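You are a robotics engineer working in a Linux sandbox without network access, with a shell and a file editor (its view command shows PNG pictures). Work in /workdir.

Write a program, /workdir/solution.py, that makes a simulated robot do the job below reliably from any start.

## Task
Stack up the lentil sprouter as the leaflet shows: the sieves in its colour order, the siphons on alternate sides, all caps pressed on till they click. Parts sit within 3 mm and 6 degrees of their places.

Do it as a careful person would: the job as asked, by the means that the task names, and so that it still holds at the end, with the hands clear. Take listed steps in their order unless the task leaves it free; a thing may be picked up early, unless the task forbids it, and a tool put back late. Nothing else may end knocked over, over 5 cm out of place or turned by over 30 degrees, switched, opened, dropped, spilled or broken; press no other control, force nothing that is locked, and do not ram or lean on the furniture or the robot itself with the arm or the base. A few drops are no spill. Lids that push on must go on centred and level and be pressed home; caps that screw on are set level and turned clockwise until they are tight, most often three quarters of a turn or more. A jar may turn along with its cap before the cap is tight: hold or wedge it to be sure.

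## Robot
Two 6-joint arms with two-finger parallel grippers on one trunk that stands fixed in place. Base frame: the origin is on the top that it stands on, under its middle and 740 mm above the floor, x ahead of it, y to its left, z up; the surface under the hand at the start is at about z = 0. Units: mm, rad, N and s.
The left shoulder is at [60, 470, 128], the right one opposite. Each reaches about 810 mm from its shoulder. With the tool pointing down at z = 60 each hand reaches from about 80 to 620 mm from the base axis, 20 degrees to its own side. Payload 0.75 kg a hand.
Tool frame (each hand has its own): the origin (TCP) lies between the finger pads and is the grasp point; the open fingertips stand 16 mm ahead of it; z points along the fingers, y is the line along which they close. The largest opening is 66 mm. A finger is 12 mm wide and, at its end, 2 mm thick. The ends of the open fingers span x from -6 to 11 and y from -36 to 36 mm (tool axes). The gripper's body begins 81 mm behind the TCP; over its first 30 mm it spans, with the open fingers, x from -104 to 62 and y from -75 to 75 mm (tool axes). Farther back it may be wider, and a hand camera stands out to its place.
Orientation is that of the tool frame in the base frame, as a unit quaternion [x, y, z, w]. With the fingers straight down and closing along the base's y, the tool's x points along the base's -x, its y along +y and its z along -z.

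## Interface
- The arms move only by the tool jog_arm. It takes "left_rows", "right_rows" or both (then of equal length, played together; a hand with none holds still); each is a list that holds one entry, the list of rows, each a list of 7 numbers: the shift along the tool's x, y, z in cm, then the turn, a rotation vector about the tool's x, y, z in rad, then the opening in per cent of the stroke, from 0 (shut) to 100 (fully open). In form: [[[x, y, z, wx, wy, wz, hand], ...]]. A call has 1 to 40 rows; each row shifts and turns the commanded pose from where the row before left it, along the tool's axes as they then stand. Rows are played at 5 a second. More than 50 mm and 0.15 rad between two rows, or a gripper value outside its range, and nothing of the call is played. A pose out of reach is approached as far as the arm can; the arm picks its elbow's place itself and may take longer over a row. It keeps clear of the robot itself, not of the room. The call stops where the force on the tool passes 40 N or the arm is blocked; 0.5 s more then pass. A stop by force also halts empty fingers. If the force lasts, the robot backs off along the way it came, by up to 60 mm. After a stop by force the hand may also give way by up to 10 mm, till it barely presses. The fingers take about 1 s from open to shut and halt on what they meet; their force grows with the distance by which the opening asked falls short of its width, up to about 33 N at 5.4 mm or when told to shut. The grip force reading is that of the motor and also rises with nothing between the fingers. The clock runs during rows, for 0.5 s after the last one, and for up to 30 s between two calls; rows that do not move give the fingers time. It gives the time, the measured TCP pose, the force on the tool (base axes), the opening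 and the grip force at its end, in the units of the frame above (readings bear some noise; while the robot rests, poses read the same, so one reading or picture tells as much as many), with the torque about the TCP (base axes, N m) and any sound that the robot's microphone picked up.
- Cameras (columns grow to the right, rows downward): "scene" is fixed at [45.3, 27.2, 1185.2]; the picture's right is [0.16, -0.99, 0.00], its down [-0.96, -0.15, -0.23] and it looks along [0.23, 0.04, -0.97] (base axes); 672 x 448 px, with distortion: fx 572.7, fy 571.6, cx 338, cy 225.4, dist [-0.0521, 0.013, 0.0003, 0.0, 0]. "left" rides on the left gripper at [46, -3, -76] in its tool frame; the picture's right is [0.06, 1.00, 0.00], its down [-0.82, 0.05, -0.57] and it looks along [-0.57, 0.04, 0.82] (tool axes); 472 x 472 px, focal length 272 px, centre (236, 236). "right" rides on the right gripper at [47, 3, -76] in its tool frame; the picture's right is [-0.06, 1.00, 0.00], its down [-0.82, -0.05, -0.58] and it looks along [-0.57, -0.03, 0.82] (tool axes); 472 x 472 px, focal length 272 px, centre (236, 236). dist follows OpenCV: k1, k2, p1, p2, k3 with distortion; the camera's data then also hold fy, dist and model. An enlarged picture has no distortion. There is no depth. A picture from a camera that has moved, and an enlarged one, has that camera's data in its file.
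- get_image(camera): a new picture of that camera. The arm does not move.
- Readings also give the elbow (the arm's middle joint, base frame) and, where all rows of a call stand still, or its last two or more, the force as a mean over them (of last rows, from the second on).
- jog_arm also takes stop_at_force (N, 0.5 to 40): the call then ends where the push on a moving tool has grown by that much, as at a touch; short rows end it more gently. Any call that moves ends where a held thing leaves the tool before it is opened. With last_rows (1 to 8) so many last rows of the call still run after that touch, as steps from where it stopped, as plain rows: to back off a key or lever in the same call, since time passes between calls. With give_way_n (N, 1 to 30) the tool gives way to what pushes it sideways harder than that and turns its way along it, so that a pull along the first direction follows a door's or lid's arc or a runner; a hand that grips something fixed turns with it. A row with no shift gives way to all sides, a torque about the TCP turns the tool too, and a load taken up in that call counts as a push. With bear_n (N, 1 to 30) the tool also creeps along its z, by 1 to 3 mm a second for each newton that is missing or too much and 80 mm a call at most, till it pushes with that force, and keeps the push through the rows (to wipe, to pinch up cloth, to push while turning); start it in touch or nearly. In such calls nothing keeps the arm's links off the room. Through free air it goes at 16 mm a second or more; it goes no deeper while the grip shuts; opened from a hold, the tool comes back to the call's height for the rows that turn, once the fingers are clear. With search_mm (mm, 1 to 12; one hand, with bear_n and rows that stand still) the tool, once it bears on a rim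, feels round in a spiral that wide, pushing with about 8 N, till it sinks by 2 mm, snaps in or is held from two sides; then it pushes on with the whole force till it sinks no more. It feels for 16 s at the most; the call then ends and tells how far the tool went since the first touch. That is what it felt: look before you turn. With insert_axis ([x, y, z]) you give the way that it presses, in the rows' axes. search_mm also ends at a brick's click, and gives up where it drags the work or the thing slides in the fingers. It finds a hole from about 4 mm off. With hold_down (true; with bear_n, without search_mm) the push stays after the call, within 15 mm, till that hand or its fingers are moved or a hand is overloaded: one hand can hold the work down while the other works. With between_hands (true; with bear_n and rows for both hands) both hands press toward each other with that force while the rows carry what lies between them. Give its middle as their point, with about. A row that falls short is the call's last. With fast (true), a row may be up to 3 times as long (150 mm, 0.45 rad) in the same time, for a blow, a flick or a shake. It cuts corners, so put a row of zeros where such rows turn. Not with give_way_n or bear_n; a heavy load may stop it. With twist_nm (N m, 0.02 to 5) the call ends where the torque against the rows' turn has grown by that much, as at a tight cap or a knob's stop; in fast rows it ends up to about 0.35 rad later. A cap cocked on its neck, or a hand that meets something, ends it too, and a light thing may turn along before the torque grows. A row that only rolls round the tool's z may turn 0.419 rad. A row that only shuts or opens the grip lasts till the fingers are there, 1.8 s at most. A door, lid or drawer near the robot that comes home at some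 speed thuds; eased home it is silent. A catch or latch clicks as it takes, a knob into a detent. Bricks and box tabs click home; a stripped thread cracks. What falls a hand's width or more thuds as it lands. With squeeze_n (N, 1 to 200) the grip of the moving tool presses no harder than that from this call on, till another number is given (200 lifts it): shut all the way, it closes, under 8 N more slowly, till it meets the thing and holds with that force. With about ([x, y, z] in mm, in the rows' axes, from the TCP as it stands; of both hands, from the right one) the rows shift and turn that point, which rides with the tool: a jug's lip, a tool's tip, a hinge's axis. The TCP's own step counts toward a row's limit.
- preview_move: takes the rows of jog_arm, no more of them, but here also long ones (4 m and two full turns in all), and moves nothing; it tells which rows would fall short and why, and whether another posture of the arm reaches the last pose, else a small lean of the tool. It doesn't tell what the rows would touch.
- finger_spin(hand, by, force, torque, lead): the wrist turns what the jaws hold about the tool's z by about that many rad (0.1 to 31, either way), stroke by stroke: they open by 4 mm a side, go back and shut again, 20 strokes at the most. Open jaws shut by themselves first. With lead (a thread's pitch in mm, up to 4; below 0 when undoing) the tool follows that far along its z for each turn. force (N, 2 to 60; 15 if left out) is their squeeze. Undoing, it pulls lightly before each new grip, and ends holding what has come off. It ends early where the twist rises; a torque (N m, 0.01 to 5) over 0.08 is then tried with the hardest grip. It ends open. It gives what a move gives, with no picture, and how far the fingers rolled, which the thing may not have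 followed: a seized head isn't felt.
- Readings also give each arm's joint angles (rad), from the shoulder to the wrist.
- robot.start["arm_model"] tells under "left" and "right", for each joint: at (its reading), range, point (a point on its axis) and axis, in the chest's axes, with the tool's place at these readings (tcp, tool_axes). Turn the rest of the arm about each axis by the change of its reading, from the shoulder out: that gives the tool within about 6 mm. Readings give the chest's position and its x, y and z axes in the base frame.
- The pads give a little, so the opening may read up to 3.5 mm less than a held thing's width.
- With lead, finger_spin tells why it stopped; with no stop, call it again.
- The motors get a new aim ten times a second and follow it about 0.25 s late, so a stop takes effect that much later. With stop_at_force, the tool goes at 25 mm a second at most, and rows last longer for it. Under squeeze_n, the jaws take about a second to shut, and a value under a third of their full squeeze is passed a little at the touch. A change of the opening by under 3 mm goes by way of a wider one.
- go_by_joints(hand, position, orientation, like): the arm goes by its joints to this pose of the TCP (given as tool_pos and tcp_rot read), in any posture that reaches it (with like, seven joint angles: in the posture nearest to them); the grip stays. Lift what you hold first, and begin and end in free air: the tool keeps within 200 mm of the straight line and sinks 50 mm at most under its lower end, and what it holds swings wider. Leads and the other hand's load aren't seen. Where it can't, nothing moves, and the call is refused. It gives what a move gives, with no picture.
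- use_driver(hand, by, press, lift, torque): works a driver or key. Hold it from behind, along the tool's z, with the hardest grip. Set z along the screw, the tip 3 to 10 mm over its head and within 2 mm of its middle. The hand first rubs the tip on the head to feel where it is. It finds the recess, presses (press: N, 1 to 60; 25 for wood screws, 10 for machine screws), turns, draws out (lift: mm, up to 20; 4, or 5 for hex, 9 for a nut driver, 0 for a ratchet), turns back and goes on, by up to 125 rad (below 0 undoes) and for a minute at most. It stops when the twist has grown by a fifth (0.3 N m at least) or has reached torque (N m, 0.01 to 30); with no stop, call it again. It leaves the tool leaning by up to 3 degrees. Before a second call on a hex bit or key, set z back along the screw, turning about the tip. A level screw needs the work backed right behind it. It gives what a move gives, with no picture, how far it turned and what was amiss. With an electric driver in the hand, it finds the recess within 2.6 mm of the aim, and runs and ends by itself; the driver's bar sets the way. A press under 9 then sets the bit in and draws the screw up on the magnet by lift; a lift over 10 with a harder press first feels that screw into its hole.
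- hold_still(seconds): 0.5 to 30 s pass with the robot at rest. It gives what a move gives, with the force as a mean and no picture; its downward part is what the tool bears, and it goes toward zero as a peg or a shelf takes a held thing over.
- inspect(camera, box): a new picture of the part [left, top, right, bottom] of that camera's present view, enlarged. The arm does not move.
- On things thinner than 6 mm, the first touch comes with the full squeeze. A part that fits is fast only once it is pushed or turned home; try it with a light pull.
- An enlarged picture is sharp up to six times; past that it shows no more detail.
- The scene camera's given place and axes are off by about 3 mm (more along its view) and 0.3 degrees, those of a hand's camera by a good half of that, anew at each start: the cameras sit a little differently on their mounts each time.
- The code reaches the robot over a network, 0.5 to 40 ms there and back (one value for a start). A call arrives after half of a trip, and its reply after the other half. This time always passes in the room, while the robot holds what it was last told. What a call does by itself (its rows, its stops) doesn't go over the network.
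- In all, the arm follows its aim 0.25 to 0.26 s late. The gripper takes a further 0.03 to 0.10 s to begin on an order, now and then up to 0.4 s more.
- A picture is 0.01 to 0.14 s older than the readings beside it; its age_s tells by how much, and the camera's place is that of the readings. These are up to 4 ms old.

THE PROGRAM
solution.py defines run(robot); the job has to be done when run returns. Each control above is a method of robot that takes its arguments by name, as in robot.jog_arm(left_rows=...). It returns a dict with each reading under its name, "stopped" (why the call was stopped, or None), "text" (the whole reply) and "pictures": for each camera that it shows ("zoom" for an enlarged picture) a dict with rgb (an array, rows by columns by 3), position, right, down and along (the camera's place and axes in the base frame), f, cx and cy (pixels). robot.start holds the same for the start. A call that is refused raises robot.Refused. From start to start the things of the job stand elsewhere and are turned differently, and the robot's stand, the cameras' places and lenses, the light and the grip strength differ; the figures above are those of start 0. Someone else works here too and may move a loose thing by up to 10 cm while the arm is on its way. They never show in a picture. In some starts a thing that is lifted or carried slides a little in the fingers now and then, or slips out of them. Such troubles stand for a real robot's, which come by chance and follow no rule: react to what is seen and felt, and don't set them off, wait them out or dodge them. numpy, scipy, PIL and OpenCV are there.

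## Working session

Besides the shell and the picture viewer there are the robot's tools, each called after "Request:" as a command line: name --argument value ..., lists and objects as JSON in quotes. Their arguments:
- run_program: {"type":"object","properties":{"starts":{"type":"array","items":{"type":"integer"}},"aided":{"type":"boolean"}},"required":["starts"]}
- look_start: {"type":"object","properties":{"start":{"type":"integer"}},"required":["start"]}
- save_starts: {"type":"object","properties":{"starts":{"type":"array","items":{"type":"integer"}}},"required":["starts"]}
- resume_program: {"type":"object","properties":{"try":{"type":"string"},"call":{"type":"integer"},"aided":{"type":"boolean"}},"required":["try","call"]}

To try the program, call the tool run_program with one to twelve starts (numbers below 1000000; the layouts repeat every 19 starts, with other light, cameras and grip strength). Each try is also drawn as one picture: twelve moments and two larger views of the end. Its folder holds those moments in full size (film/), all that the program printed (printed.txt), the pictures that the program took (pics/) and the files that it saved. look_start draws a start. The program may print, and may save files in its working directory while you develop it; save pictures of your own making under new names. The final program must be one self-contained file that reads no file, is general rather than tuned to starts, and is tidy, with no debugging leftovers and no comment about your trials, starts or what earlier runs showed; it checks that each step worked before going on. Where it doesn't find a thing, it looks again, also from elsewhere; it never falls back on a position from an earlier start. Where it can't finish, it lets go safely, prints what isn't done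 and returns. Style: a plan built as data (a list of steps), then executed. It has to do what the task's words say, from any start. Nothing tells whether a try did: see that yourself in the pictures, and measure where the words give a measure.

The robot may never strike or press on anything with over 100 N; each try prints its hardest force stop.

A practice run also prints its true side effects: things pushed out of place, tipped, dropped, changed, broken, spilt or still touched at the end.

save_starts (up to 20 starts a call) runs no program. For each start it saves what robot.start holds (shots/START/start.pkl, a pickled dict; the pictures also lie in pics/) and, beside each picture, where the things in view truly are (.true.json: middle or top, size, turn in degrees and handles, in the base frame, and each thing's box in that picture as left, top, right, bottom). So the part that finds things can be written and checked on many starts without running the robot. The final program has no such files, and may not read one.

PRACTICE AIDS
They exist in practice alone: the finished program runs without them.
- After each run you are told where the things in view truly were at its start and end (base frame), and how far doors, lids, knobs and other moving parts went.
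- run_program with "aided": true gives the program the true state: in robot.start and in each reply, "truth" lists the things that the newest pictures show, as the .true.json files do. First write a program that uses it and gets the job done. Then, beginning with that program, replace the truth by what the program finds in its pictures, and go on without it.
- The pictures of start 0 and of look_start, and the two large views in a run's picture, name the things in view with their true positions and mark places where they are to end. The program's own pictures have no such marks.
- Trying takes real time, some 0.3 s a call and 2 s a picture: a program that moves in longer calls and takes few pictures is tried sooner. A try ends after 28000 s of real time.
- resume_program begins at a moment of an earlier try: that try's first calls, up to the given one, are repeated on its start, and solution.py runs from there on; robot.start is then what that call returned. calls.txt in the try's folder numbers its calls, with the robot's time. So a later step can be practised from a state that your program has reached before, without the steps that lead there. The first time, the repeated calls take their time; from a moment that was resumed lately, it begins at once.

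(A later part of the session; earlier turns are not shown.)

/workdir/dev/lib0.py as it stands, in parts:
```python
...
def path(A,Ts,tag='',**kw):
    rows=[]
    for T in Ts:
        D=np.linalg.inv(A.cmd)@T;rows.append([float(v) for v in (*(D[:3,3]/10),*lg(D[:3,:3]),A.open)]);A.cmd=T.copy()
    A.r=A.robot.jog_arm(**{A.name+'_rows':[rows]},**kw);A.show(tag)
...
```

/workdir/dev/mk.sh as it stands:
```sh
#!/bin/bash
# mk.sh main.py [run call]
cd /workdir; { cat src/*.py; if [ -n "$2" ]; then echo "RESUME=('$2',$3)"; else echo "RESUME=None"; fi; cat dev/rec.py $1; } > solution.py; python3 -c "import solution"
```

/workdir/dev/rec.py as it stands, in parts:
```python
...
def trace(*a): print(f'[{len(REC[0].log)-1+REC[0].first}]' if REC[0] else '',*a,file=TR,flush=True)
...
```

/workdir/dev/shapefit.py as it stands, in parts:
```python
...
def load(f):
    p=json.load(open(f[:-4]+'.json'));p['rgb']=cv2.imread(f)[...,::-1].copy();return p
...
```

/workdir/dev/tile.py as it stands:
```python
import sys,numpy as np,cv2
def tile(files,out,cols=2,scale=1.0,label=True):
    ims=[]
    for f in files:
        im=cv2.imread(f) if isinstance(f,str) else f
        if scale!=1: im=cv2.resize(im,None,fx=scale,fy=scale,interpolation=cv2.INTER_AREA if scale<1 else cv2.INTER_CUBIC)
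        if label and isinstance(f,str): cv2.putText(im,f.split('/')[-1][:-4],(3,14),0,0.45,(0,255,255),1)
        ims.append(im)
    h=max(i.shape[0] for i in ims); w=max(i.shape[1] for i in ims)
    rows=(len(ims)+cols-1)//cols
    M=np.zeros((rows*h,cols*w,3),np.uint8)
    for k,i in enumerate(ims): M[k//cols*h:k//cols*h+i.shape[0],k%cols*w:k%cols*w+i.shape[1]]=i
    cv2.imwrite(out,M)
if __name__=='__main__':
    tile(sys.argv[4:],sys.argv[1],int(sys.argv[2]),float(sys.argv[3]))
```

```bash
                       if norm(guess[:3, 3] - base.place) < 160]
            for _, seen in cell.sightings(view, base.shape, guesses):
                frame = view.camera @ seen
                turn = wrap(yaw_of(frame) - yaw_of(base.frame), np.pi)
                move = flat(*frame[:2, 3], 0, turn) @ flat(*-base.place[:2])
                for thing in stack:
                    thing.local = move @ thing.local
                cell.belief.loosen(stack, PUSHED)
                base.merit = cell.measure(view, base).support
                return
        raise Trouble("the stack is not to be seen")
    finally:
        cell.things, cell.stack = cell.things + stack, stack


def study_leaflet(cell):
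    """Reads the leaflet with the scene camera or, failing that, with the hands' cameras."""
    def views():
        yield cell.zoom(np.array([TABLE[0][1] - 100, 100, 130]), 0.7)
        for leaflet in cell.all_of(LEAFLET):
            yield cell.zoom(leaflet.place, 1.0)
        yield from hand_views(itertools.product(cell.arms, [(bearing, 330, 380, 45) for bearing in (30, 50, 10)]))

    for arm in cell.arms:
        go_home(arm)
    for view in views():
        if not cell.all_of(LEAFLET):
            cell.discover_leaflet(view)
        for leaflet in cell.all_of(LEAFLET):
            found = cell.sight(view, leaflet)
            if found.support > 0.5 and (levels := read_leaflet(view, found.pose)):
                return levels
    raise Trouble("the leaflet could not be read")


# ---------------------------------------------------------------- handling things

def settle(arm, tool, within, tries=4):
    """Steers the pads to within (sideways, upright) millimetres of a pose."""
    for _ in range(tries):
        arm.move(tool, pace=8)
        miss = apply(tool, PAD) - apply(arm.frame, PAD)
        trace("settle", miss)
        if norm(miss[:2]) < within[0] and abs(miss[2]) < within[1]:
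            break


def play_between_pads(thing, shift, turn):
    """The doubt of a held thing's pose if it can slide and swivel between the pads."""
    spin = lever(thing.local[:3, 3] - PAD)
    return spin @ spread((shift, 0.3, shift), (DEG, turn, DEG)) @ spin.T


def attach(arm, thing, grasp):
    """The shut pads have centred the thing and squared it up."""
    thing.pass_to(arm)
    closing, axis = np.array([0.0, 1.0, 0.0]), thing.local[:3, 2]
    across = (thing.local @ grasp.tool)[:3, 1] if thing.shape.ways == 1 else closing - axis * axis[1]
    point = apply(thing.local @ grasp.tool, PAD)
    thing.local = pose(point * (1, 0, 1), rot(np.cross(across, closing))) @ shifted(thing.local, -point)
    arm.cell.belief.fade(thing.slot, 0, play_between_pads(thing, 0.8, 1.2 * DEG))
    arm.load, arm.grasp = thing, grasp


def close_on(arm, thing, grasp, away):
    """Comes up to a thing from the direction away, looking as it goes, and grips it."""
    cell, name = arm.cell, thing.shape.name

    def before(distance):
        return shifted(thing.frame @ grasp.tool, away * distance)

    def check(enough):
        expected, view = thing.frame, cell.view_from(arm)
        found = cell.track(view, [thing], play_between_pads(thing, 3, 6 * DEG) if thing.hand else PUSHED)
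        show("take", view, {thing: found})
        if found.support < enough:
            if not thing.hand:
                cell.forget(thing)
            raise Trouble(f"the {name} is not where it was seen")
        if norm(apply(inv(expected) @ thing.frame, thing.shape.skin) - thing.shape.skin, axis=1).max() > 20:
            raise Trouble(f"the {name} lies otherwise than it seemed to")

    arm.opening = min(grasp.width + 2 * TAKING, STROKE)
    travel(arm, arm.joints_for(before(LIFT)))
    check(0.62)
    arm.opening = min(grasp.width + TAKING, STROKE)
    arm.move(before(26))
    check(0.5)
    settle(arm, before(0), (1.5, 2))
    arm.grip(0)
    trace("gap", arm.gap)
    if not max(grasp.width - 3.5, 1) < arm.gap < grasp.width + 1.5:
        arm.grip(min(arm.gap + TAKING, STROKE))
        raise Trouble(f"the fingers did not close on the {name}")
    attach(arm, thing, grasp)


def take(thing, route):
    go_home(route.arm.other)
    close_on(route.arm, thing, route.grasp, UP)
    route.arm.move(shifted(route.arm.frame, UP * LIFT), pace=16)
    check_grip(route.arm)


def check_grip(arm):
    if arm.load and arm.gap < 0.4 * arm.grasp.width:
        thing, arm.load = arm.load, None
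        arm.cell.forget(thing)
        raise Trouble(f"the {thing.shape.name} slipped out of the fingers")


def check_hold(arm, view):
    """Makes sure that a thing is still held, and sees whether it has slid."""
    check_grip(arm)
    return arm.cell.track(view, [arm.load], play_between_pads(arm.load, 3, 6 * DEG))


def line_up(arm, target, away):
    """The tool pose at which the held thing, turned as suits the arm best, is at target."""
    thing, obstacles = arm.load, Obstacles(arm, leeway=0.7)
    options = [thing.local @ turn for turn in thing.shape.turns]
    costs = [obstacles.cost(target @ inv(local), arm.gap + LETTING_GO, away) for local in options]
    if min(costs) == np.inf:
        raise Trouble(f"the {thing.shape.name} cannot be brought to its place as it is held")
    thing.local = options[np.argmin(costs)]
    return target @ inv(thing.local)


def let_go(arm, away):
    thing = arm.load
    if thing.hand is arm:
        thing.pass_to(None)
    arm.load = None
    arm.grip(min(arm.gap + LETTING_GO + 1, STROKE))
    arm.move(shifted(arm.frame, away))


def hand_over(meeting, route):
    """The other arm brings its load to the pose meeting, where the route's arm takes it."""
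    giver = route.arm.other
    away = np.array([0.0, giver.side, 0.0])
    travel(giver, giver.joints_for(line_up(giver, meeting, away * LIFT)))
    check_hold(giver, giver.cell.view_from(giver))
    close_on(route.arm, giver.load, route.grasp, -away)
    let_go(giver, away * LIFT)
    check_grip(route.arm)


def set_down(arm, target):
    thing = arm.load
    travel(arm, arm.joints_for(shifted(line_up(arm, target, UP * LIFT), UP * LIFT)))
    check_hold(arm, arm.cell.view_from(arm))
    arm.move(shifted(target @ inv(thing.local), UP * 12))
    settle(arm, shifted(target @ inv(thing.local), -UP), (6, 1.5), tries=2)
    let_go(arm, UP * LIFT)
    thing.local = flat(*thing.place[:2], 0, yaw_of(thing.frame))
    arm.cell.belief.fade(thing.slot, 0, ON_TABLE / 4)


def put_aside(arm):
    """Sets whatever an arm holds down on a free part of the table, the way up that it stands."""
    thing = arm.load
    for target in free_poses(arm.cell, thing):
        if thing.local[2, 2] > 0:
            giving, taking = hand_over_routes(arm, thing, {arm.grasp.family: (0, arm.grasp)}, target, LIFT)
            if taking.arm:
                hand_over(giving.target, taking)
                return set_down(taking.arm, target)
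        elif any(Obstacles(arm).cost(target @ inv(thing.local @ turn), arm.gap + TAKING, UP * LIFT)
                 < np.inf for turn in thing.shape.turns):
            return set_down(arm, target)
    raise Trouble(f"there is no place to set the {thing.shape.name} down")


def choose(cell, step):
    """Of like parts the one that will be hardest to bring once the stack is tall."""
    things = find(cell, step.shape)
    highest = max(things, key=lambda thing: thing.place[2])
    if len(things) == 1 or highest.place[2] > RIM / 2:
        return highest
    base = cell.carriers()[-1].frame
    to_come = [(TRAY, shifted(base, UP * (RIM - FOOT) * level)) for level in range(1, len(things))]
    last = to_come[-1][1] @ flat(0, 0, 0, np.pi * len(to_come))

    def regret(thing):
        now = direct_route(cell, thing, thing.frame, base @ step.seat, step.rise).cost
        later = direct_route(cell, thing, thing.frame, last @ step.seat, step.rise, to_come).cost
        return min(later, 30) - min(now, 12) - norm(thing.place[:2] - base[:2, 3]) / 200

    return max(things, key=regret)


def fetch(cell, step):
    """Gets the step's part into a hand that can fit it; returns that arm."""
    thing, target = choose(cell, step), cell.carriers()[-1].frame @ step.seat
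    if target[2, 2] < 0 < thing.frame[2, 2]:
        route, taking = min((hand_over_routes(arm, thing, Obstacles(arm, [thing]).best_grasps(
            thing.frame, grasps(thing.shape), UP * LIFT, TAKING), target, step.rise) for arm in cell.arms),
            key=lambda pair: pair[0].cost + pair[1].cost)
        trace("hand over", route.cost, taking.cost, route.arm and (route.arm.name, route.grasp.family, taking.grasp.family, route.target[:3, 3]))
        if route.arm:
            take(thing, route)
            hand_over(route.target, taking)
            return taking.arm
    else:
        route = direct_route(cell, thing, thing.frame, target, step.rise)
        trace("route", thing.shape.name, thing.place, route.cost, route.arm and (route.arm.name, route.grasp.family))
        if route.cost > AWKWARD and (relay := relay_route(cell, thing, target, step.rise)).cost < route.cost:
            trace("relay", relay.cost, relay.arm.name, relay.target[:3, 3])
            take(thing, relay)
            set_down(relay.arm, relay.target)
            route = direct_route(cell, thing, thing.frame, target, step.rise)
        if route.arm:
            take(thing, route)
            return route.arm
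    raise Trouble(f"no arm can bring the {thing.shape.name} to its place")


E
cat > src/i_job.py <<'E'
# ---------------------------------------------------------------- fitting a part

@dataclass
class Step:
    what: str
    shape: Shape
    seat: np.ndarray        # the part's pose on the pan, tray or lid that carries it
    entry: float            # the height over the seat at which the part can first touch
    clicks: bool = False
    slant: float = 35 * DEG     # how far from upright it is best watched

    @property
    def rise(self):
        return self.entry + 22


class Fitting:
    """One arm fits the part that it holds while the other hand's camera watches."""

    TRIES = 5

    def __init__(self, arm, step):
        self.arm, self.step, self.cell = arm, step, arm.cell
        self.thing, self.base = arm.load, arm.cell.carriers()[-1]

    @property
    def target(self):
        return self.base.frame @ self.step.seat

    def over(self, height, aside=0.0):
        return shifted(self.target @ inv(self.thing.local), UP * height + aside)

    def misfit(self):
        """How far the part is beside its seat, and how far its highest point is above it."""
        skin = self.thing.shape.skin
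        gaps = apply(self.thing.frame, skin) - apply(self.target, skin)
        trace("misfit", offset(self.thing.frame, self.target) / (1, 1, 1, DEG, DEG, DEG), gaps[:, 2].max().round(1), truth_of(self.thing, self.base))
        return norm(gaps[:, :2].mean(0)), gaps[:, 2].max()

    def check_base(self, view):
        stack = sorted(self.cell.stack, key=lambda thing: thing is not self.base)
        found = self.cell.track(view, stack, PUSHED)
        if found.share > 0.3 or found.count == 0 and view.sees(apply(self.base.frame, self.base.shape.skin), self.cell.covers(view, self.base.frame, self.base)).mean() > 0.5:
            self.base.merit = found.support
            if found.support < SEEN:
                show("nobase", view, {self.base: found})
                raise Trouble("the stack is not where it was seen")
        return found

    def look(self):
        """Measures the part in free air, and its carrier, with both hands' cameras."""
        watching, holding = (self.cell.view_from(arm) for arm in (self.arm.other, self.arm))
        c = check_hold(self.arm, holding)
        a = check_hold(self.arm, watching)
        b = self.check_base(watching)
        d = self.cell.review(holding, [self.base]) if self.thing.shape.ways > 1 else {}
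        show("look", watching, {self.thing: a, self.base: b})
        show("look", holding, {self.thing: c, **d})
        self.misfit()

    def look_in_touch(self):
        """Measures the part while it may be pushed askew in the fingers."""
        check_grip(self.arm)
        self.cell.belief.loosen([self.thing], play_between_pads(self.thing, 0.7, 2 * DEG))
        for arm in (self.arm.other, self.arm):
            view = self.cell.view_from(arm)
            show("touch", view, {self.thing: check_hold(self.arm, view)})

    def bring(self):
        arm, rise = self.arm, self.step.rise
        line_up(arm, self.target, UP * rise)
        busy = np.vstack([arm.balls(joints, arm.gap) for joints in
                          (arm.joints, arm.joints_for(self.over(0)), arm.joints_for(self.over(rise + 30)))])
        points = np.vstack([apply(self.target, self.thing.shape.skin),
                            apply(self.base.frame, self.base.shape.solids[0].rings[0][::9])])
        view = look_from(arm.other, lookout(arm.other, points, busy, 220, self.step.slant))
        self.cell.belief.loosen(self.cell.stack, PUSHED / 50)
        show("base", view, {self.base: self.check_base(view)})
        travel(arm, arm.joints_for(self.over(rise)))
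        self.look()

    def aim(self, aside):
        self.arm.move(self.over(self.step.entry + 10, aside))
        self.look()
        if Obstacles(self.arm, leeway=0.9).cost(self.over(0), self.arm.gap, 0 * UP) == np.inf:
            raise Trouble(f"the {self.thing.shape.name} has slid too far in the fingers")
        settle(self.arm, self.over(self.step.entry + 3, aside), (1, 3))

    def sink(self, aside):
        """Lowers the part until it rests; tells whether it has gone into its seat."""
        if self.step.entry > 3 * FOOT:
            settle(self.arm, self.over(self.step.entry - FOOT, aside), (3, 3), tries=1)
            self.look_in_touch()
            if self.misfit()[1] > self.step.entry - 2:
                return False
            settle(self.arm, self.over(FOOT + 4, aside), (1, 3), tries=2)
        self.arm.move(self.over(-1.5, aside), pace=3)
        if self.misfit()[1] > 1.5:
            self.arm.move(self.over(-1.5, aside), pace=3)
        self.look_in_touch()
        beside, above = self.misfit()
        return beside < 6 and above < 0.65 * FOOT

    def press(self, aside):
        """Pushes a cap onto its peg, feeling for it; tells whether it has clicked."""
        arm = self.arm
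        arm.move(self.over(self.step.entry - 4, aside), pace=3)
        for force in (15, 24):
            reply = arm.play([arm.told(arm.aim)] * 5, bear_n=force, search_mm=4,
                             insert_axis=(-arm.frame[2, :3]).tolist())
            trace("press", reply.get("heard"), reply["stopped"])
            beside, above = self.misfit()
            if "snap" in reply.get("heard", ""):
                return True
            if beside > 4 or above > self.step.entry - 3:
                break
        return False

    def release(self):
        """Lets go, and checks that the part is left sitting in its seat."""
        cell, thing = self.cell, self.thing
        let_go(self.arm, UP * (self.step.entry + 25))
        if not self.step.clicks:
            cell.belief.loosen([thing], spread((1.5, 1.5, 2), 2 * DEG))
            for arm in (self.arm.other, self.arm):
                view = cell.view_from(arm)
                show("end", view, cell.review(view, [thing]))
            beside, above = self.misfit()
            if beside > 6 or above > FOOT / 2:
                raise Trouble(f"the {thing.shape.name} does not sit level in its place")
            cell.belief.loosen(cell.stack, PUSHED / 25)
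            rates, _ = cell.belief.between(thing, self.base)
            cell.belief.absorb(rates, offset(self.target, thing.frame), inv(SEATED), 0)
        thing.merit = 1.0
        cell.stack.append(thing)

    def carry_out(self):
        self.bring()
        aside = np.zeros(3)
        for _ in range(self.TRIES):
            self.aim(aside)
            if self.press(aside) if self.step.clicks else self.sink(aside):
                return self.release()
            aside += unit((self.thing.frame @ inv(self.target))[:3, 2] * (1, 1, 0))
            trace("RETRY", aside)
            self.arm.move(shifted(self.arm.frame, UP * max(self.step.entry + 14 - self.misfit()[1], 10)))
            self.cell.belief.loosen(self.cell.stack, PUSHED / 25)
            self.cell.belief.loosen([self.thing], play_between_pads(self.thing, 0.7, 2 * DEG))
        raise Trouble(f"the {self.thing.shape.name} would not go into its place")


SEEN = 0.45
SEATED = spread((0.7, 0.7, 0.2), (0.15 * DEG, 0.15 * DEG, 0.6 * DEG))


# ---------------------------------------------------------------- the job

ATTEMPTS = 7


def make_plan(levels):
    """The leaflet's steps. The pan's x axis points to the robot's right, a tray's to its siphon."""
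    plan, facing_right = [], True
    for level, (colour, on_right) in enumerate(levels, 1):
        turn = 0 if on_right == facing_right else np.pi
        plan += [
            Step(f"tray {level}", TRAY, flat(0, 0, RIM - FOOT, turn), FOOT),
            Step(f"{colour} sieve", SIEVES[colour], flat(BED_X, 0, FLOOR), RIM - FLOOR),
            Step(f"siphon cap {level}", CAP, flat(SIPHON_X, 0, FLOOR), SIPHON_TOP - FLOOR, clicks=True)]
        facing_right = on_right
    return plan + [
        Step("lid", LID, flat(0, 0, RIM - FOOT), FOOT),
        Step("funnel", FUNNEL, flat(COLLAR_X, 0, COLLAR_TOP + FUNNEL_NECK) @ DOWN,
             FUNNEL_TIP - FUNNEL_NECK, slant=55 * DEG),
        Step("vent cap", VENT, flat(VENT_X, 0, LID_TOP), VENT_TOP - LID_TOP, clicks=True)]


def draw_back(arm):
    """Gets a hand out from among the things after its work was broken off."""
    balls = arm.balls(arm.joints, arm.gap)
    if between_balls(balls, arm.other.balls(arm.other.joints, arm.other.gap)) < 30 and not arm.load:
        arm.move(shifted(arm.frame, (0, arm.side * LIFT, 0)))
    elif Obstacles(arm).room(balls).min() < 25:
        for up in (50, 30, 15):
            if arm.joints_for(shifted(arm.frame, UP * up))[2] > LOWEST[2] - 0.1:
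                arm.move(shifted(arm.frame, UP * up))
                break


def clear_hands(cell):
    """Leaves both hands empty and in free air."""
    for arm in cell.arms:
        if arm.load and arm.gap < 0.4 * arm.grasp.width:
            cell.forget(arm.load)
            arm.load = None
        draw_back(arm)
    if cell.stack and cell.carriers()[-1].merit < SEEN:
        find_stack(cell)
    for arm in cell.arms:
        if arm.load:
            go_home(arm.other)
            put_aside(arm)


def persist(cell, action, *arguments):
    """Does an action, clearing up and starting it afresh whenever it runs into trouble."""
    for attempt in range(1, ATTEMPTS + 1):
        try:
            if attempt > 1:
                clear_hands(cell)
            return action(cell, *arguments)
        except (Trouble, cell.robot.Refused) as trouble:
            trace("TROUBLE", trouble)
            if attempt == ATTEMPTS:
                raise Trouble(trouble) from trouble


def do_step(cell, step):
    Fitting(fetch(cell, step), step).carry_out()


def withdraw(cell):
    clear_hands(cell)
    for arm in cell.arms:
        go_home(arm)


def run(robot):
    cell, plan = Cell(robot), None
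    try:
        plan = make_plan(persist(cell, study_leaflet))
        persist(cell, survey)
        while plan:
            persist(cell, do_step, plan[0])
            del plan[0]
        print("The sprouter is stacked up.")
    except Trouble as trouble:
        undone = ", ".join(step.what for step in plan) if plan else "the whole stack"
        print(f"Stopped, as {trouble}. Not done: {undone}.")
    try:
        persist(cell, withdraw)
    except Trouble as trouble:
        print(f"The hands are not clear, as {trouble}.")
E
sed -i 's/^    cell.stack.append(pan)/    pan.merit = 1.0\n    cell.stack.append(pan)/' src/h_skills.py
sed -i 's/^        self.load = None/        self.load = self.grasp = None/' src/d_arm.py
python3 - <<'E'
f='/workdir/src/g_plan.py';s=open(f).read()
s=s.replace('''    routes = []
    for arm in cell.arms:
        obstacles = Obstacles(arm, [thing], extra)
        puts = obstacles.best_grasps(target, grasps(thing.shape), UP * rise, LETTING_GO)
        options = [grasp for grasp in grasps(thing.shape) if grasp.family in puts]
        routes.append(joined(arm, obstacles.best_grasps(source, options, UP * LIFT, TAKING), puts, target))
''','''    routes, options = [], grasps(thing.shape, target[2, 2] < 0)
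    for arm in cell.arms:
        obstacles = Obstacles(arm, [thing], extra)
        puts = obstacles.best_grasps(target, options, UP * rise, LETTING_GO)
        fitting = [grasp for grasp in options if grasp.family in puts]
        routes.append(joined(arm, obstacles.best_grasps(source, fitting, UP * LIFT, TAKING), puts, target))
''');open(f,'w').write(s)
E
cat >> dev/rec.py <<'E'
def truth_of(thing,base):
    if not REC[0]: return ''
    for n,k,r in REC[0].log[::-1][:3]:
        T=r.get('truth') or []
        def near(b):
            c=apply(b.frame,(0,0,b.shape.skin[:,2].max()/2));L=[t for t in T if b.shape.name in t['name'].replace(' seed','') and norm(c-t['centre'])<22]
            return min(L,key=lambda t:norm(c-t['centre']),default=None),c
        (a,ca),(b,cb)=near(thing),near(base)
        if a and b: return 'err %s tilt %s'%((ca-cb)-np.subtract(a['centre'],b['centre']),a['tilt'])
    return ''
E
cat > dev/main.py <<'E'
import traceback
_call=Cell.call
def call(s,name,**kw):
    r=_call(s,name,**kw)
    if r.get('heard') or r['stopped']: trace('REPLY',r.get('heard'),r['stopped'])
    return r
Cell.call=call
def run(robot):
    cell,st=begin(robot)
    try:
        if st is None:
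            levels=persist(cell,study_leaflet);trace(levels);persist(cell,survey);k0=0
        else: k0,levels=st
        plan=make_plan(levels)
        for k in range(k0,len(plan)):
            checkpoint(cell,(k,levels));trace('STEP',plan[k].what,REC[0].log[-1][2]['time'],round(time.process_time()))
            persist(cell,do_step,plan[k])
        trace('DONE')
    except Trouble as e: trace('GAVE UP',e)
    except Exception: trace('CRASH',traceback.format_exc())
    try: persist(cell,withdraw)
    except Exception: trace('CRASH',traceback.format_exc())
    finally: REC[0].save()
E
sed -i "s/trace('CHECKPOINT',state)/pass/" dev/rec.py
cat > dev/mock.py <<'E'
# kinematic mock: checks planning of the whole job without vision
__name__='x';exec(open('dev/p1.py').read())
import traceback
LOG=[]
def trace(*a):
    if a[0] in('route','relay','hand over','TROUBLE'): LOG.append(a)
def show(*a): pass
def truth_of(*a): return ''
def follow(s,path,pace=0):
    P=np.array(path)
    if (P<LOWEST-.13).any() or (P>HIGHEST+.1).any(): LOG.append(('LIMIT',s.name,P.min(0),P.max(0)))
    s.joints=path[-1];s.gap=s.gap if s.load else s.opening
def grip(s,o):
    s.opening=o;s.gap=o if o else sys._getframe(1).f_locals['grasp'].width-1
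Arm.follow=follow;Arm.grip=grip;Arm.get_in_step=lambda s:None
Cell.view_from=lambda s,a:None;Cell.track=lambda s,v,t,k:Fit(t[0].frame,1,1,1,100);Cell.review=lambda *a:{}
def press(s,aside): s.arm.move(s.over(0));return True
Fitting.press=press
L=layouts();rng=np.random.default_rng(int(sys.argv[2]) if len(sys.argv)>2 else 0)
for k in eval(sys.argv[1]):
    cell=make(k,L);cell.robot.Refused=KeyError;pan=cell.stack[0];pan.merit=1;t0=time.time()
    if len(sys.argv)>2:
        for a in cell.arms: a.errors[:15]=(rng.normal(size=21)*np.sqrt(np.diag(ARM_DOUBT)))[:15]
    if np.sin(yaw_of(pan.frame))>0: pan.local=pan.local@flat(0,0,0,np.pi)
    for s in PARTS: PARTS[s]=len(cell.all_of(s))
    o=[]
    for step in make_plan(list(zip(['green','orange','blue','yellow','purple'],[1,0,1,0,1]))):
        if not any(t.shape is step.shape for t in cell.loose()): continue
        LOG.clear()
        try: persist(cell,do_step,step)
        except Trouble as e: o.append(f'\n  FAILED {step.what}: {LOG[:6]}');break
        for a in LOG: o.append(f'{step.what[:2]}{a[4][0][0].upper() if a[4] else ""}{a[3]:.0f}' if a[0]=='route' else f'relay{a[1]:.0f}' if a[0]=='relay' else f'HO {a[1]:.1f} {a[2]:.1f} {a[3][0]} {a[3][1][1]/DEG:.0f} {a[3][2][1]/DEG:.0f} {a[3][3]}' if a[0]=='hand over' else str(a))
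    try: persist(cell,withdraw)
    except Trouble as e: o.append(str(e))
    print(k,round(time.time()-t0),*o,flush=True)
E
export OMP_NUM_THREADS=1; timeout 500 python3 dev/mock.py "[0,6]" & timeout 500 python3 dev/mock.py "[5,15]"; wait
```

```text
0 51 trinf relay5 grL1 siL1 trR2 orL1 siL1 trR2 blL1 siL2 trL1 yeL1 siL1 trL2 puL1 siL3 liR7 HO 1.0 1.3 right -8 -16 [230.  50. 460.] veL3
5 52 trR1 grL1 siR2 trR1 orL2 siR2 trR2 blL2 siL3 trR2 yeL3 siR9 relay5 trR2 puL3 siL5 liR5 HO 0.7 2.2 right -8 -32 [230.  50. 460.] veinf relay4
6 48 trR2 grL1 siL1 trR2 orL1 siL1 trR3 blL1 siL2 trR3 yeL1 siL2 trL2 puL2 siL2 liinf relay7 HO 1.2 1.3 right -16 -16 [230.   0. 460.] veL3
15 197 trR2 grL1 siL1 trR2 orL1 siL1 trR3 blL1 siL2 trR2 yeL1 siL3 trL3 puL2 siL3 liR5 HO 2.0 1.4 right -24 -16 [230.   0. 460.] 
  FAILED vent cap: [('route', 'vent cap', array([ 89.6 , 359.44,  -0.02]), inf, None), ('TROUBLE', Trouble('no arm can bring the vent cap to its place')), ('route', 'vent cap', array([ 89.6 , 359.44,  -0.02]), inf, None), ('TROUBLE', Trouble('no arm can bring the vent cap to its place')), ('route', 'vent cap', array([ 89.6 , 359.44,  -0.02]), inf, None), ('TROUBLE', Trouble('no arm can bring the vent cap to its place'))]
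```

```bash
cd /workdir && python3 - <<'E'
import pickle,numpy as np
for f in 'abxy':
    for r,(T,e) in pickle.load(open(f'dev/lay{f}.pkl','rb')).items():
        print(f,r,int(r[9:])%19,len(T),[F[:2,3].round().tolist() for n,F,m,_ in T if n=='vent cap'],end=' | ')
E
ls runs/013_start15/pics | head -30 | tr '\n' ' '; python3 dev/tile.py view/a.jpg 2 1.4 runs/013_start15/pics/000_scene.png runs/014_start34/pics/000_scene.png; dev/mk.sh dev/main.py
```

```text
a 013_start0 0 20 [[353.0, 569.0]] | a 013_start11 11 20 [[207.0, 475.0]] | a 013_start12 12 20 [[469.0, 524.0]] | a 013_start13 13 19 [] | a 013_start14 14 20 [[343.0, 368.0]] | a 013_start15 15 20 [[90.0, 359.0]] | a 013_start16 16 20 [[283.0, 477.0]] | a 013_start5 5 20 [[303.0, 386.0]] | a 013_start6 6 20 [[220.0, 359.0]] | b 014_start1 1 20 [[115.0, 190.0]] | b 014_start19 0 20 [[357.0, 571.0]] | b 014_start21 2 20 [[131.0, 369.0]] | b 014_start24 5 20 [[298.0, 380.0]] | b 014_start25 6 20 [[215.0, 351.0]] | b 014_start30 11 20 [[213.0, 471.0]] | b 014_start31 12 16 [[464.0, 522.0]] | b 014_start32 13 20 [[95.0, 247.0]] | b 014_start33 14 19 [[345.0, 372.0]] | b 014_start34 15 20 [[93.0, 363.0]] | b 014_start35 16 20 [[296.0, 474.0]] | x 013_start13 13 19 [] | y 014_start31 12 17 [[463.0, 522.0]] | y 014_start33 14 19 [[347.0, 374.0]] | 000_left.json 000_left.png 000_right.json 000_right.png 000_scene.json 000_scene.png 006_zoom.json 006_zoom.png 007_zoom.json 007_zoom.png 008_zoom.json 008_zoom.png 009_zoom.json 009_zoom.png 010_zoom.json 010_zoom.png 011_zoom.json 011_zoom.png 012_zoom.json 012_zoom.png 013_zoom.json 013_zoom.png 014_zoom.json 014_zoom.png 015_zoom.json 015_zoom.png 016_zoom.json 016_zoom.png 017_zoom.json 017_zoom.png 
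```

View /workdir/view/a.jpg

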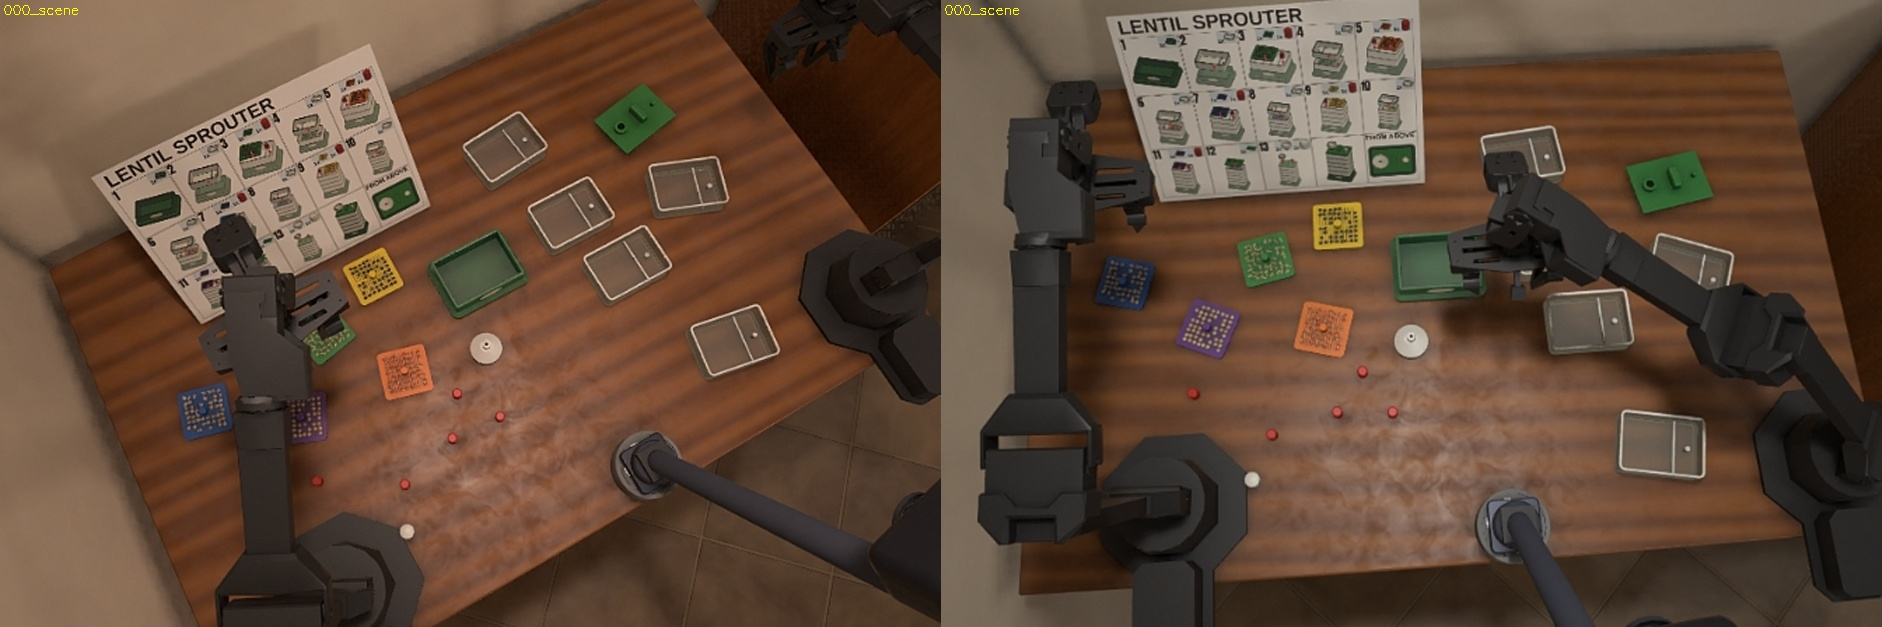

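Request:
run_program --starts '[0,2,5,6,11,12,13,14,16]' --aided true

```text
start 0: the program ran to its end; ended at 632 s after 371 calls; force stops 0; side effects: sprout bed is still touched; picture: runs/017_start0/film.png
truly, at the start (base frame, mm): 
truly, at the end (base frame, mm): drip pan middle [393.0, 70.0, 20.0], turned -90.0 degrees; sprouting tray middle [394.0, 68.0, 152.0], turned 90.0 degrees; sprouting tray middle [393.0, 69.0, 53.0], turned -90.0 degrees; orange seed sieve middle [392.0, 50.0, 82.0], turned -90.0 degrees; sprouting tray middle [323.0, -106.0, 20.0], turned -88.0 degrees; blue seed sieve middle [394.0, 86.0, 115.0], turned 89.0 degrees; sprouting tray middle [393.0, 69.0, 86.0], turned 90.0 degrees; yellow seed sieve middle [315.0, 475.0, 284.0], turned -44.0 degrees; sprouting tray middle [394.0, 68.0, 119.0], turned -90.0 degrees; purple seed sieve middle [391.0, 366.0, 9.0], turned -57.0 degrees; sprouter lid middle [641.0, -237.0, 15.0], turned -159.0 degrees; watering funnel middle [281.0, 114.0, 21.0], turned -90.0 degrees; siphon cap middle [394.0, 26.0, 116.0], turned -175.0 degrees; siphon cap middle [159.0, 279.0, 9.0], turned -175.0 degrees; siphon cap middle [475.0, 392.0, 9.0], turned 113.0 degrees; vent cap middle [358.0, 565.0, 8.0], turned -116.0 degrees

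start 2: the program ran to its end; ended at 998 s after 634 calls; force stops 0; side effects: none; picture: runs/017_start2/film.png
truly, at the start (base frame, mm): drip pan middle [393.0, -1.0, 20.0], turned -90.0 degrees; sprouting tray middle [123.0, -83.0, 20.0], turned 76.0 degrees; green seed sieve middle [442.0, 249.0, 9.0], turned -83.0 degrees; sprouting tray middle [185.0, -263.0, 20.0], turned -50.0 degrees; orange seed sieve middle [320.0, 172.0, 9.0], turned -95.0 degrees; sprouting tray middle [414.0, -179.0, 20.0], turned -84.0 degrees; blue seed sieve middle [147.0, 240.0, 9.0], turned 1.0 degrees; sprouting tray middle [426.0, -343.0, 20.0], turned -112.0 degrees; yellow seed sieve middle [474.0, 141.0, 9.0], turned -91.0 degrees; sprouting tray middle [578.0, -276.0, 20.0], turned -75.0 degrees; purple seed sieve middle [326.0, 299.0, 9.0], turned -94.0 degrees; sprouter lid middle [522.0, -439.0, 15.0], turned 59.0 degrees; watering funnel middle [229.0, -10.0, 21.0], turned -71.0 degrees; siphon cap middle [310.0, -134.0, 9.0], turned -52.0 degrees; siphon cap middle [331.0, -101.0, 9.0], turned 162.0 degrees; siphon cap middle [261.0, -138.0, 9.0], turned 136.0 degrees
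truly, at the end (base frame, mm): drip pan middle [393.0, -1.0, 20.0], turned -90.0 degrees; sprouting tray middle [169.0, -37.0, 20.0], turned 148.0 degrees; green seed sieve middle [393.0, 15.0, 49.0], turned -90.0 degrees; sprouting tray middle [394.0, 0.0, 86.0], turned 90.0 degrees; orange seed sieve middle [393.0, -16.0, 82.0], turned -90.0 degrees; sprouting tray middle [393.0, -1.0, 53.0], turned -90.0 degrees; blue seed sieve middle [184.0, -47.0, 16.0], turned 148.0 degrees; sprouting tray middle [426.0, -343.0, 20.0], turned -112.0 degrees; yellow seed sieve middle [474.0, 141.0, 9.0], turned -91.0 degrees; sprouting tray middle [578.0, -276.0, 20.0], turned -75.0 degrees; purple seed sieve middle [326.0, 299.0, 9.0], turned -94.0 degrees; sprouter lid middle [522.0, -439.0, 15.0], turned 59.0 degrees; watering funnel middle [239.0, 3.0, 21.0], turned -73.0 degrees; siphon cap middle [393.0, 42.0, 83.0], turned -102.0 degrees; siphon cap middle [393.0, -43.0, 50.0], turned -166.0 degrees; siphon cap middle [83.0, 12.0, 9.0], turned 21.0 degrees

start 5: the program ran to its end; ended at 541 s after 235 calls; force stops 0; side effects: sprout siphon is still touched; picture: runs/017_start5/film.png
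truly, at the start (base frame, mm): 
truly, at the end (base frame, mm):

start 6: the program ran to its end; ended at 1100 s after 667 calls; force stops 0; side effects: none; picture: runs/017_start6/film.png
truly, at the start (base frame, mm): 
truly, at the end (base frame, mm):

start 11: the program ran to its end; ended at 713 s after 497 calls; force stops 0; side effects: none; picture: runs/017_start11/film.png
truly, at the start (base frame, mm): 
truly, at the end (base frame, mm):

start 12: the program ran to its end; ended at 195 s after 104 calls; force stops 0; side effects: sprout siphon is still touched; picture: runs/017_start12/film.png
truly, at the start (base frame, mm): 
truly, at the end (base frame, mm):

start 13: the program ran to its end; ended at 1186 s after 696 calls; force stops 0; side effects: none; picture: runs/017_start13/film.png
truly, at the start (base frame, mm): 
truly, at the end (base frame, mm): drip pan middle [394.0, -2.0, 20.0], turned -90.0 degrees; sprouting tray middle [394.0, -3.0, 53.0], turned -90.0 degrees; green seed sieve middle [394.0, 14.0, 49.0], turned -91.0 degrees; sprouting tray middle [393.0, -3.0, 86.0], turned 90.0 degrees; orange seed sieve middle [392.0, -20.0, 82.0], turned -90.0 degrees; sprouting tray middle [393.0, -4.0, 119.0], turned -90.0 degrees; blue seed sieve middle [391.0, 14.0, 115.0], turned 90.0 degrees; sprouting tray middle [392.0, -4.0, 152.0], turned 90.0 degrees; yellow seed sieve middle [391.0, -23.0, 148.0], turned -90.0 degrees; sprouting tray middle [392.0, -5.0, 185.0], turned -90.0 degrees; purple seed sieve middle [391.0, 12.0, 181.0], turned -90.0 degrees; sprouter lid middle [391.0, -4.0, 213.0], turned -90.0 degrees; watering funnel middle [390.0, 32.0, 229.0], turned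 -163.0 degrees; siphon cap middle [391.0, -47.0, 182.0], turned -18.0 degrees; siphon cap middle [392.0, -46.0, 116.0], turned -87.0 degrees; siphon cap middle [393.0, 39.0, 83.0], turned -4.0 degrees

start 14: the program ran to its end; ended at 151 s after 116 calls; force stops 0; side effects: none; picture: runs/017_start14/film.png
truly, at the start (base frame, mm): 
truly, at the end (base frame, mm):

start 16: the program ran to its end; ended at 1263 s after 788 calls; force stops 0; side effects: none; picture: runs/017_start16/film.png
truly, at the start (base frame, mm): 
truly, at the end (base frame, mm):
```

```bash
cd /workdir; cat > dev/sum.py <<'E'
import sys,glob,re
for d in sorted(glob.glob(f'runs/{sys.argv[1]}*'),key=lambda d:int(d.split('start')[1])):
    o=[];last=None
    for l in open(d+'/trace.txt'):
        m=re.match(r'\[(\d+)\] (\w+) ?(.*)',l)
        if not m:
            if re.match(r'\w+.*:',l) and not l.startswith('Traceback'): o.append('!!'+l.strip()[:100])
            continue
        k,w,rest=m.groups();t=None
        if w=='STEP': t='|'+rest[:2]+re.sub(r'\D','',' '.join(rest.split()[:-2]))
        elif w=='RETRY': t='r'
        elif w in('TROUBLE','GAVE','CRASH'): t=f'[{k}]{w[0]}:'+rest.replace('the ','')[:70] if 'lies otherwise' not in rest else '~'
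        elif w in('moved','forget'): t=f'[{k}]{w}:{rest[:4]}'
        elif w in('relay','DONE'): t=w
        elif w=='REPLY' and not rest.startswith('snap') : t=f'[{k}]<{re.sub(r"stopped in row . |None |; the commanded.*","",rest)[:80]}>'
        if t:
            b=re.sub(r'\[\d+\]','',t)
            o.append('"' if b==last and len(b)>2 else t);last=b
    print(d[5:],*o)
E
python3 dev/sum.py 017
```

```text
017_start0 |tr1 relay |gr |si1 [117]moved:siph |tr2 [144]moved:tray |or ~ [183]moved:oran |si2 [201]moved:siph " |tr3 r |bl ~ |si3 [304]moved:siph |tr4 r |ye ~ [365]moved:yell [365]T:stack is not where it was seen [369]T:right arm stopped short: None [371]T:there is no place to set yellow sieve down " " " [371]G:UP there is no place to set yellow sieve down [371]T:there is no place to set yellow sieve down " " " " " " [371]C:Traceback (most recent call last): !!The above exception was the direct cause of the following exception:
017_start2 |tr1 r r r r [87]moved:tray r [93]T:tray would not go into its place r r r r [153]moved:tray r [159]T:tray would not go into its place r r [203]moved:tray |gr ~ r [255]moved:gree |si1 |tr2 |or [332]moved:oran |si2 |tr3 |bl [419]moved:blue r r r [458]moved:blue r r [482]T:blue sieve would not go into its place |si3 [551]<(left hand): it sank and bears again, or is held from two sides> r [555]moved:siph [555]T:stack is not where it was seen " [599]T:right arm stopped short: None [603]moved:siph [608]T:fingers did not close on siphon cap " " [629]moved:siph [632]T:fingers did not close on siphon cap [632]G:UP fingers did not close on siphon cap
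017_start5 |tr1 |gr ~ [82]moved:gree r |si1 [120]moved:tray r [130]moved:siph [130]T:siphon cap has slid too far in fingers [143]forget:siph [143]T:siphon cap is not where it was seen r [168]moved:siph [168]T:siphon cap has slid too far in fingers [192]moved:siph r [200]moved:siph " [200]T:siphon cap has slid too far in fingers r [233]moved:siph " [233]T:siphon cap has slid too far in fingers [235]T:there is no place to set siphon cap down " [235]G:UP there is no place to set siphon cap down [235]T:there is no place to set siphon cap down " " " " " " [235]C:Traceback (most recent call last): !!The above exception was the direct cause of the following exception:
017_start6 |tr1 [54]moved:tray r |gr ~ |si1 |tr2 |or ~ [181]moved:oran [185]T:orange sieve does not sit level in its place [188]moved:oran " " |si2 |tr3 [239]forget:tray [239]T:tray is not where it was seen |bl ~ |si3 |tr4 |ye [373]moved:yell " |si4 |tr5 r r r [462]moved:tray r [474]moved:tray r [483]T:tray would not go into its place |pu [538]moved:purp r r [555]moved:purp |si5 |li relay [599]T:fingers did not close on lid relay [610]T:fingers did not close on lid relay [621]T:fingers did not close on lid relay [632]T:fingers did not close on lid relay [643]T:fingers did not close on lid relay [654]T:fingers did not close on lid relay [665]T:fingers did not close on lid [665]G:UP fingers did not close on lid
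017_start11 |tr1 r [55]moved:tray r [64]moved:tray " r r [82]moved:tray " r [88]T:tray would not go into its place r r r r r [154]T:tray would not go into its place r r r [203]moved:tray r r [218]T:tray would not go into its place [221]moved:tray r [250]moved:tray r r [276]moved:tray r [280]moved:tray r [286]T:tray would not go into its place r [317]moved:tray r r [337]moved:tray r [347]moved:tray r [353]T:tray would not go into its place [356]moved:tray r r r [403]moved:tray r [414]moved:tray r [420]T:tray would not go into its place [423]moved:tray r [454]moved:tray r r r [482]moved:tray " r [488]T:tray would not go into its place [488]G:UP tray would not go into its place
017_start12 |tr1 [43]moved:tray " |gr |si1 [99]moved:siph " " [102]T:siphon cap has slid too far in fingers [104]T:there is no place to set siphon cap down " " " " " [104]G:UP there is no place to set siphon cap down [104]T:there is no place to set siphon cap down " " " " " " [104]C:Traceback (most recent call last): !!The above exception was the direct cause of the following exception:
017_start13 |tr1 |gr ~ |si1 [136]moved:siph [142]<(right hand): it sank and bears again, or is held from two sides> r [146]moved:siph |tr2 [182]T:tray does not sit level in its place r [210]moved:tray " " r [220]moved:tray " " r [231]moved:tray " r [240]moved:tray |or |si2 [310]<(left hand): it sank and bears again, or is held from two sides> |tr3 |bl ~ |si3 |tr4 [423]moved:tray |ye |si4 relay [475]moved:siph |tr5 |pu |si5 |li [613]moved:tray |fu |ve DONE
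017_start14 [19]T:leaflet could not be read " " " " " " [115]G:UP leaflet could not be read
017_start16 |tr1 [82]moved:tray r r |gr [122]moved:tray |si1 [159]moved:siph |tr2 |or ~ [210]moved:tray [223]moved:oran " |si2 [242]moved:siph " |tr3 [264]moved:tray |bl |si3 |tr4 [353]moved:tray r r r |ye |si4 |tr5 r r r r r [531]T:tray would not go into its place r r r r r [614]T:tray would not go into its place [640]moved:tray |pu ~ |si5 [703]moved:siph |li [720]T:fingers did not close on lid " " " " " " [786]G:UP fingers did not close on lid
```

```bash
cd /workdir && cat > dev/tr.sh <<'E'
#!/bin/bash
# tr.sh run from to [regex]
awk -v a=$2 -v b=$3 '{k=substr($1,2)+0} k>=a&&k<=b' runs/$1/trace.txt | grep -E "${4:-.}" | sed 's/np.float64//; s/  */ /g; s/\[ /[/g' | cut -c1-150
E
cat > dev/vw.py <<'E'
import sys,glob,cv2,numpy as np
sys.path.insert(0,'dev');from tile import tile
# vw.py cols scale height run:pattern ...
ims=[]
for a in sys.argv[4:]:
    r,ps=a.split(':')
    for p in ps.split(','):
        n=''.join(c for c in p if c.isdigit());t=p[len(n):]
        for f in sorted(glob.glob(f'runs/{r.replace("_","_start")}/v{int(n):04d}_{t}*')):
            im=cv2.imread(f)[:int(sys.argv[3])];k=float(sys.argv[2]);im=cv2.resize(im,None,fx=k,fy=k,interpolation=cv2.INTER_AREA);cv2.putText(im,r+' '+f.split('/')[-1][:-4],(3,14),0,.5,(0,255,255));ims.append(im)
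tile(ims,'view/a.jpg',int(sys.argv[1]))
E
chmod +x dev/tr.sh; dev/tr.sh 017_start11 30 66; grep -h gap runs/017_start{6,16}/trace.txt | tail -n 9 | tr '\n' ' '; python3 dev/vw.py 2 0.85 520 017_11:43,45,47,50,51
```

```text
[30] add lid [643.05 -383.09 0. ]
[30] stock H tray 0.99/0.93 tray 0.97/0.66
[31] STEP tray 1 85.8 62
[31] route tray [333.73 -141.27 -0.07] 1.0202889375236817 ('right', (12, (0.13962634015954636)))
[33] take H tray 0.97/0.66
[35] take H tray 0.89/0.53
[36] settle [-0.12 0.34 0.72]
[37] gap 2.1
[40] base H drip 0.84/0.88
[43] look H tray 0.86/0.90 drip 0.79/0.67
[43] look H tray 0.64/0.32
[43] misfit [3. 1.39 26.95 -0.12 0.07 0.51] 27.1 
[46] look H tray 0.74/0.95 drip 0.76/0.61
[46] look H tray 0.63/0.33
[46] misfit [-0.34 1.8 12.4 -0.35 0.29 -0.07] 13.0 
[47] settle [0.94 0.07 0.61]
[48] misfit [1.51 1.32 5.67 0.92 -0.51 -0.25] 6.9 
[50] touch H tray 0.79/0.94
[51] touch H tray 0.57/0.31
[51] misfit [2.97 -0.2 5.65 -3.13 -1.33 -0.47] 9.7 
[51] RETRY [-0.39 0.92 0. ]
[51] misfit [2.97 -0.2 5.65 -3.13 -1.33 -0.47] 9.7 
[55] moved tray 0.5519759220258499
[55] look H tray 0.78/0.94 drip 0.77/0.62
[55] look H tray 0.55/0.33
[55] misfit [1.61 1.65 16.89 -1.21 -0.08 1.32] 18.2 
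[56] settle [-0.3 0.05 -1.26]
[57] misfit [0.75 2.64 9.45 1.06 -0.47 -0.08] 10.8 
[59] touch H tray 0.73/0.94
[60] touch H tray 0.57/0.30
[60] misfit [0.97 2.38 8.63 0.11 -0.4 -0.66] 9.0 
[60] RETRY [-1.35 0.67 0. ]
[60] misfit [0.97 2.38 8.63 0.11 -0.4 -0.66] 9.0 
[64] moved tray 0.5163365949651046
[64] moved tray 0.15412129208089395
[64] look H tray 0.76/0.93 drip 0.76/0.65
[64] look H tray 0.68/0.31
[64] misfit [-0.68 -7.62 16.44 0.06 -0.13 -0.1 ] 16.6 
[65] settle [0.05 0.36 0.32]
[66] misfit [-0.27 3.57 9.01 0.95 -0.45 -0.01] 10.3 
[661] gap 10.4 [694] gap 13.7 [719] gap 0.0 [730] gap 0.0 [741] gap 0.1 [752] gap 0.0 [763] gap 0.0 [774] gap 0.0 [785] gap 0.1 
```

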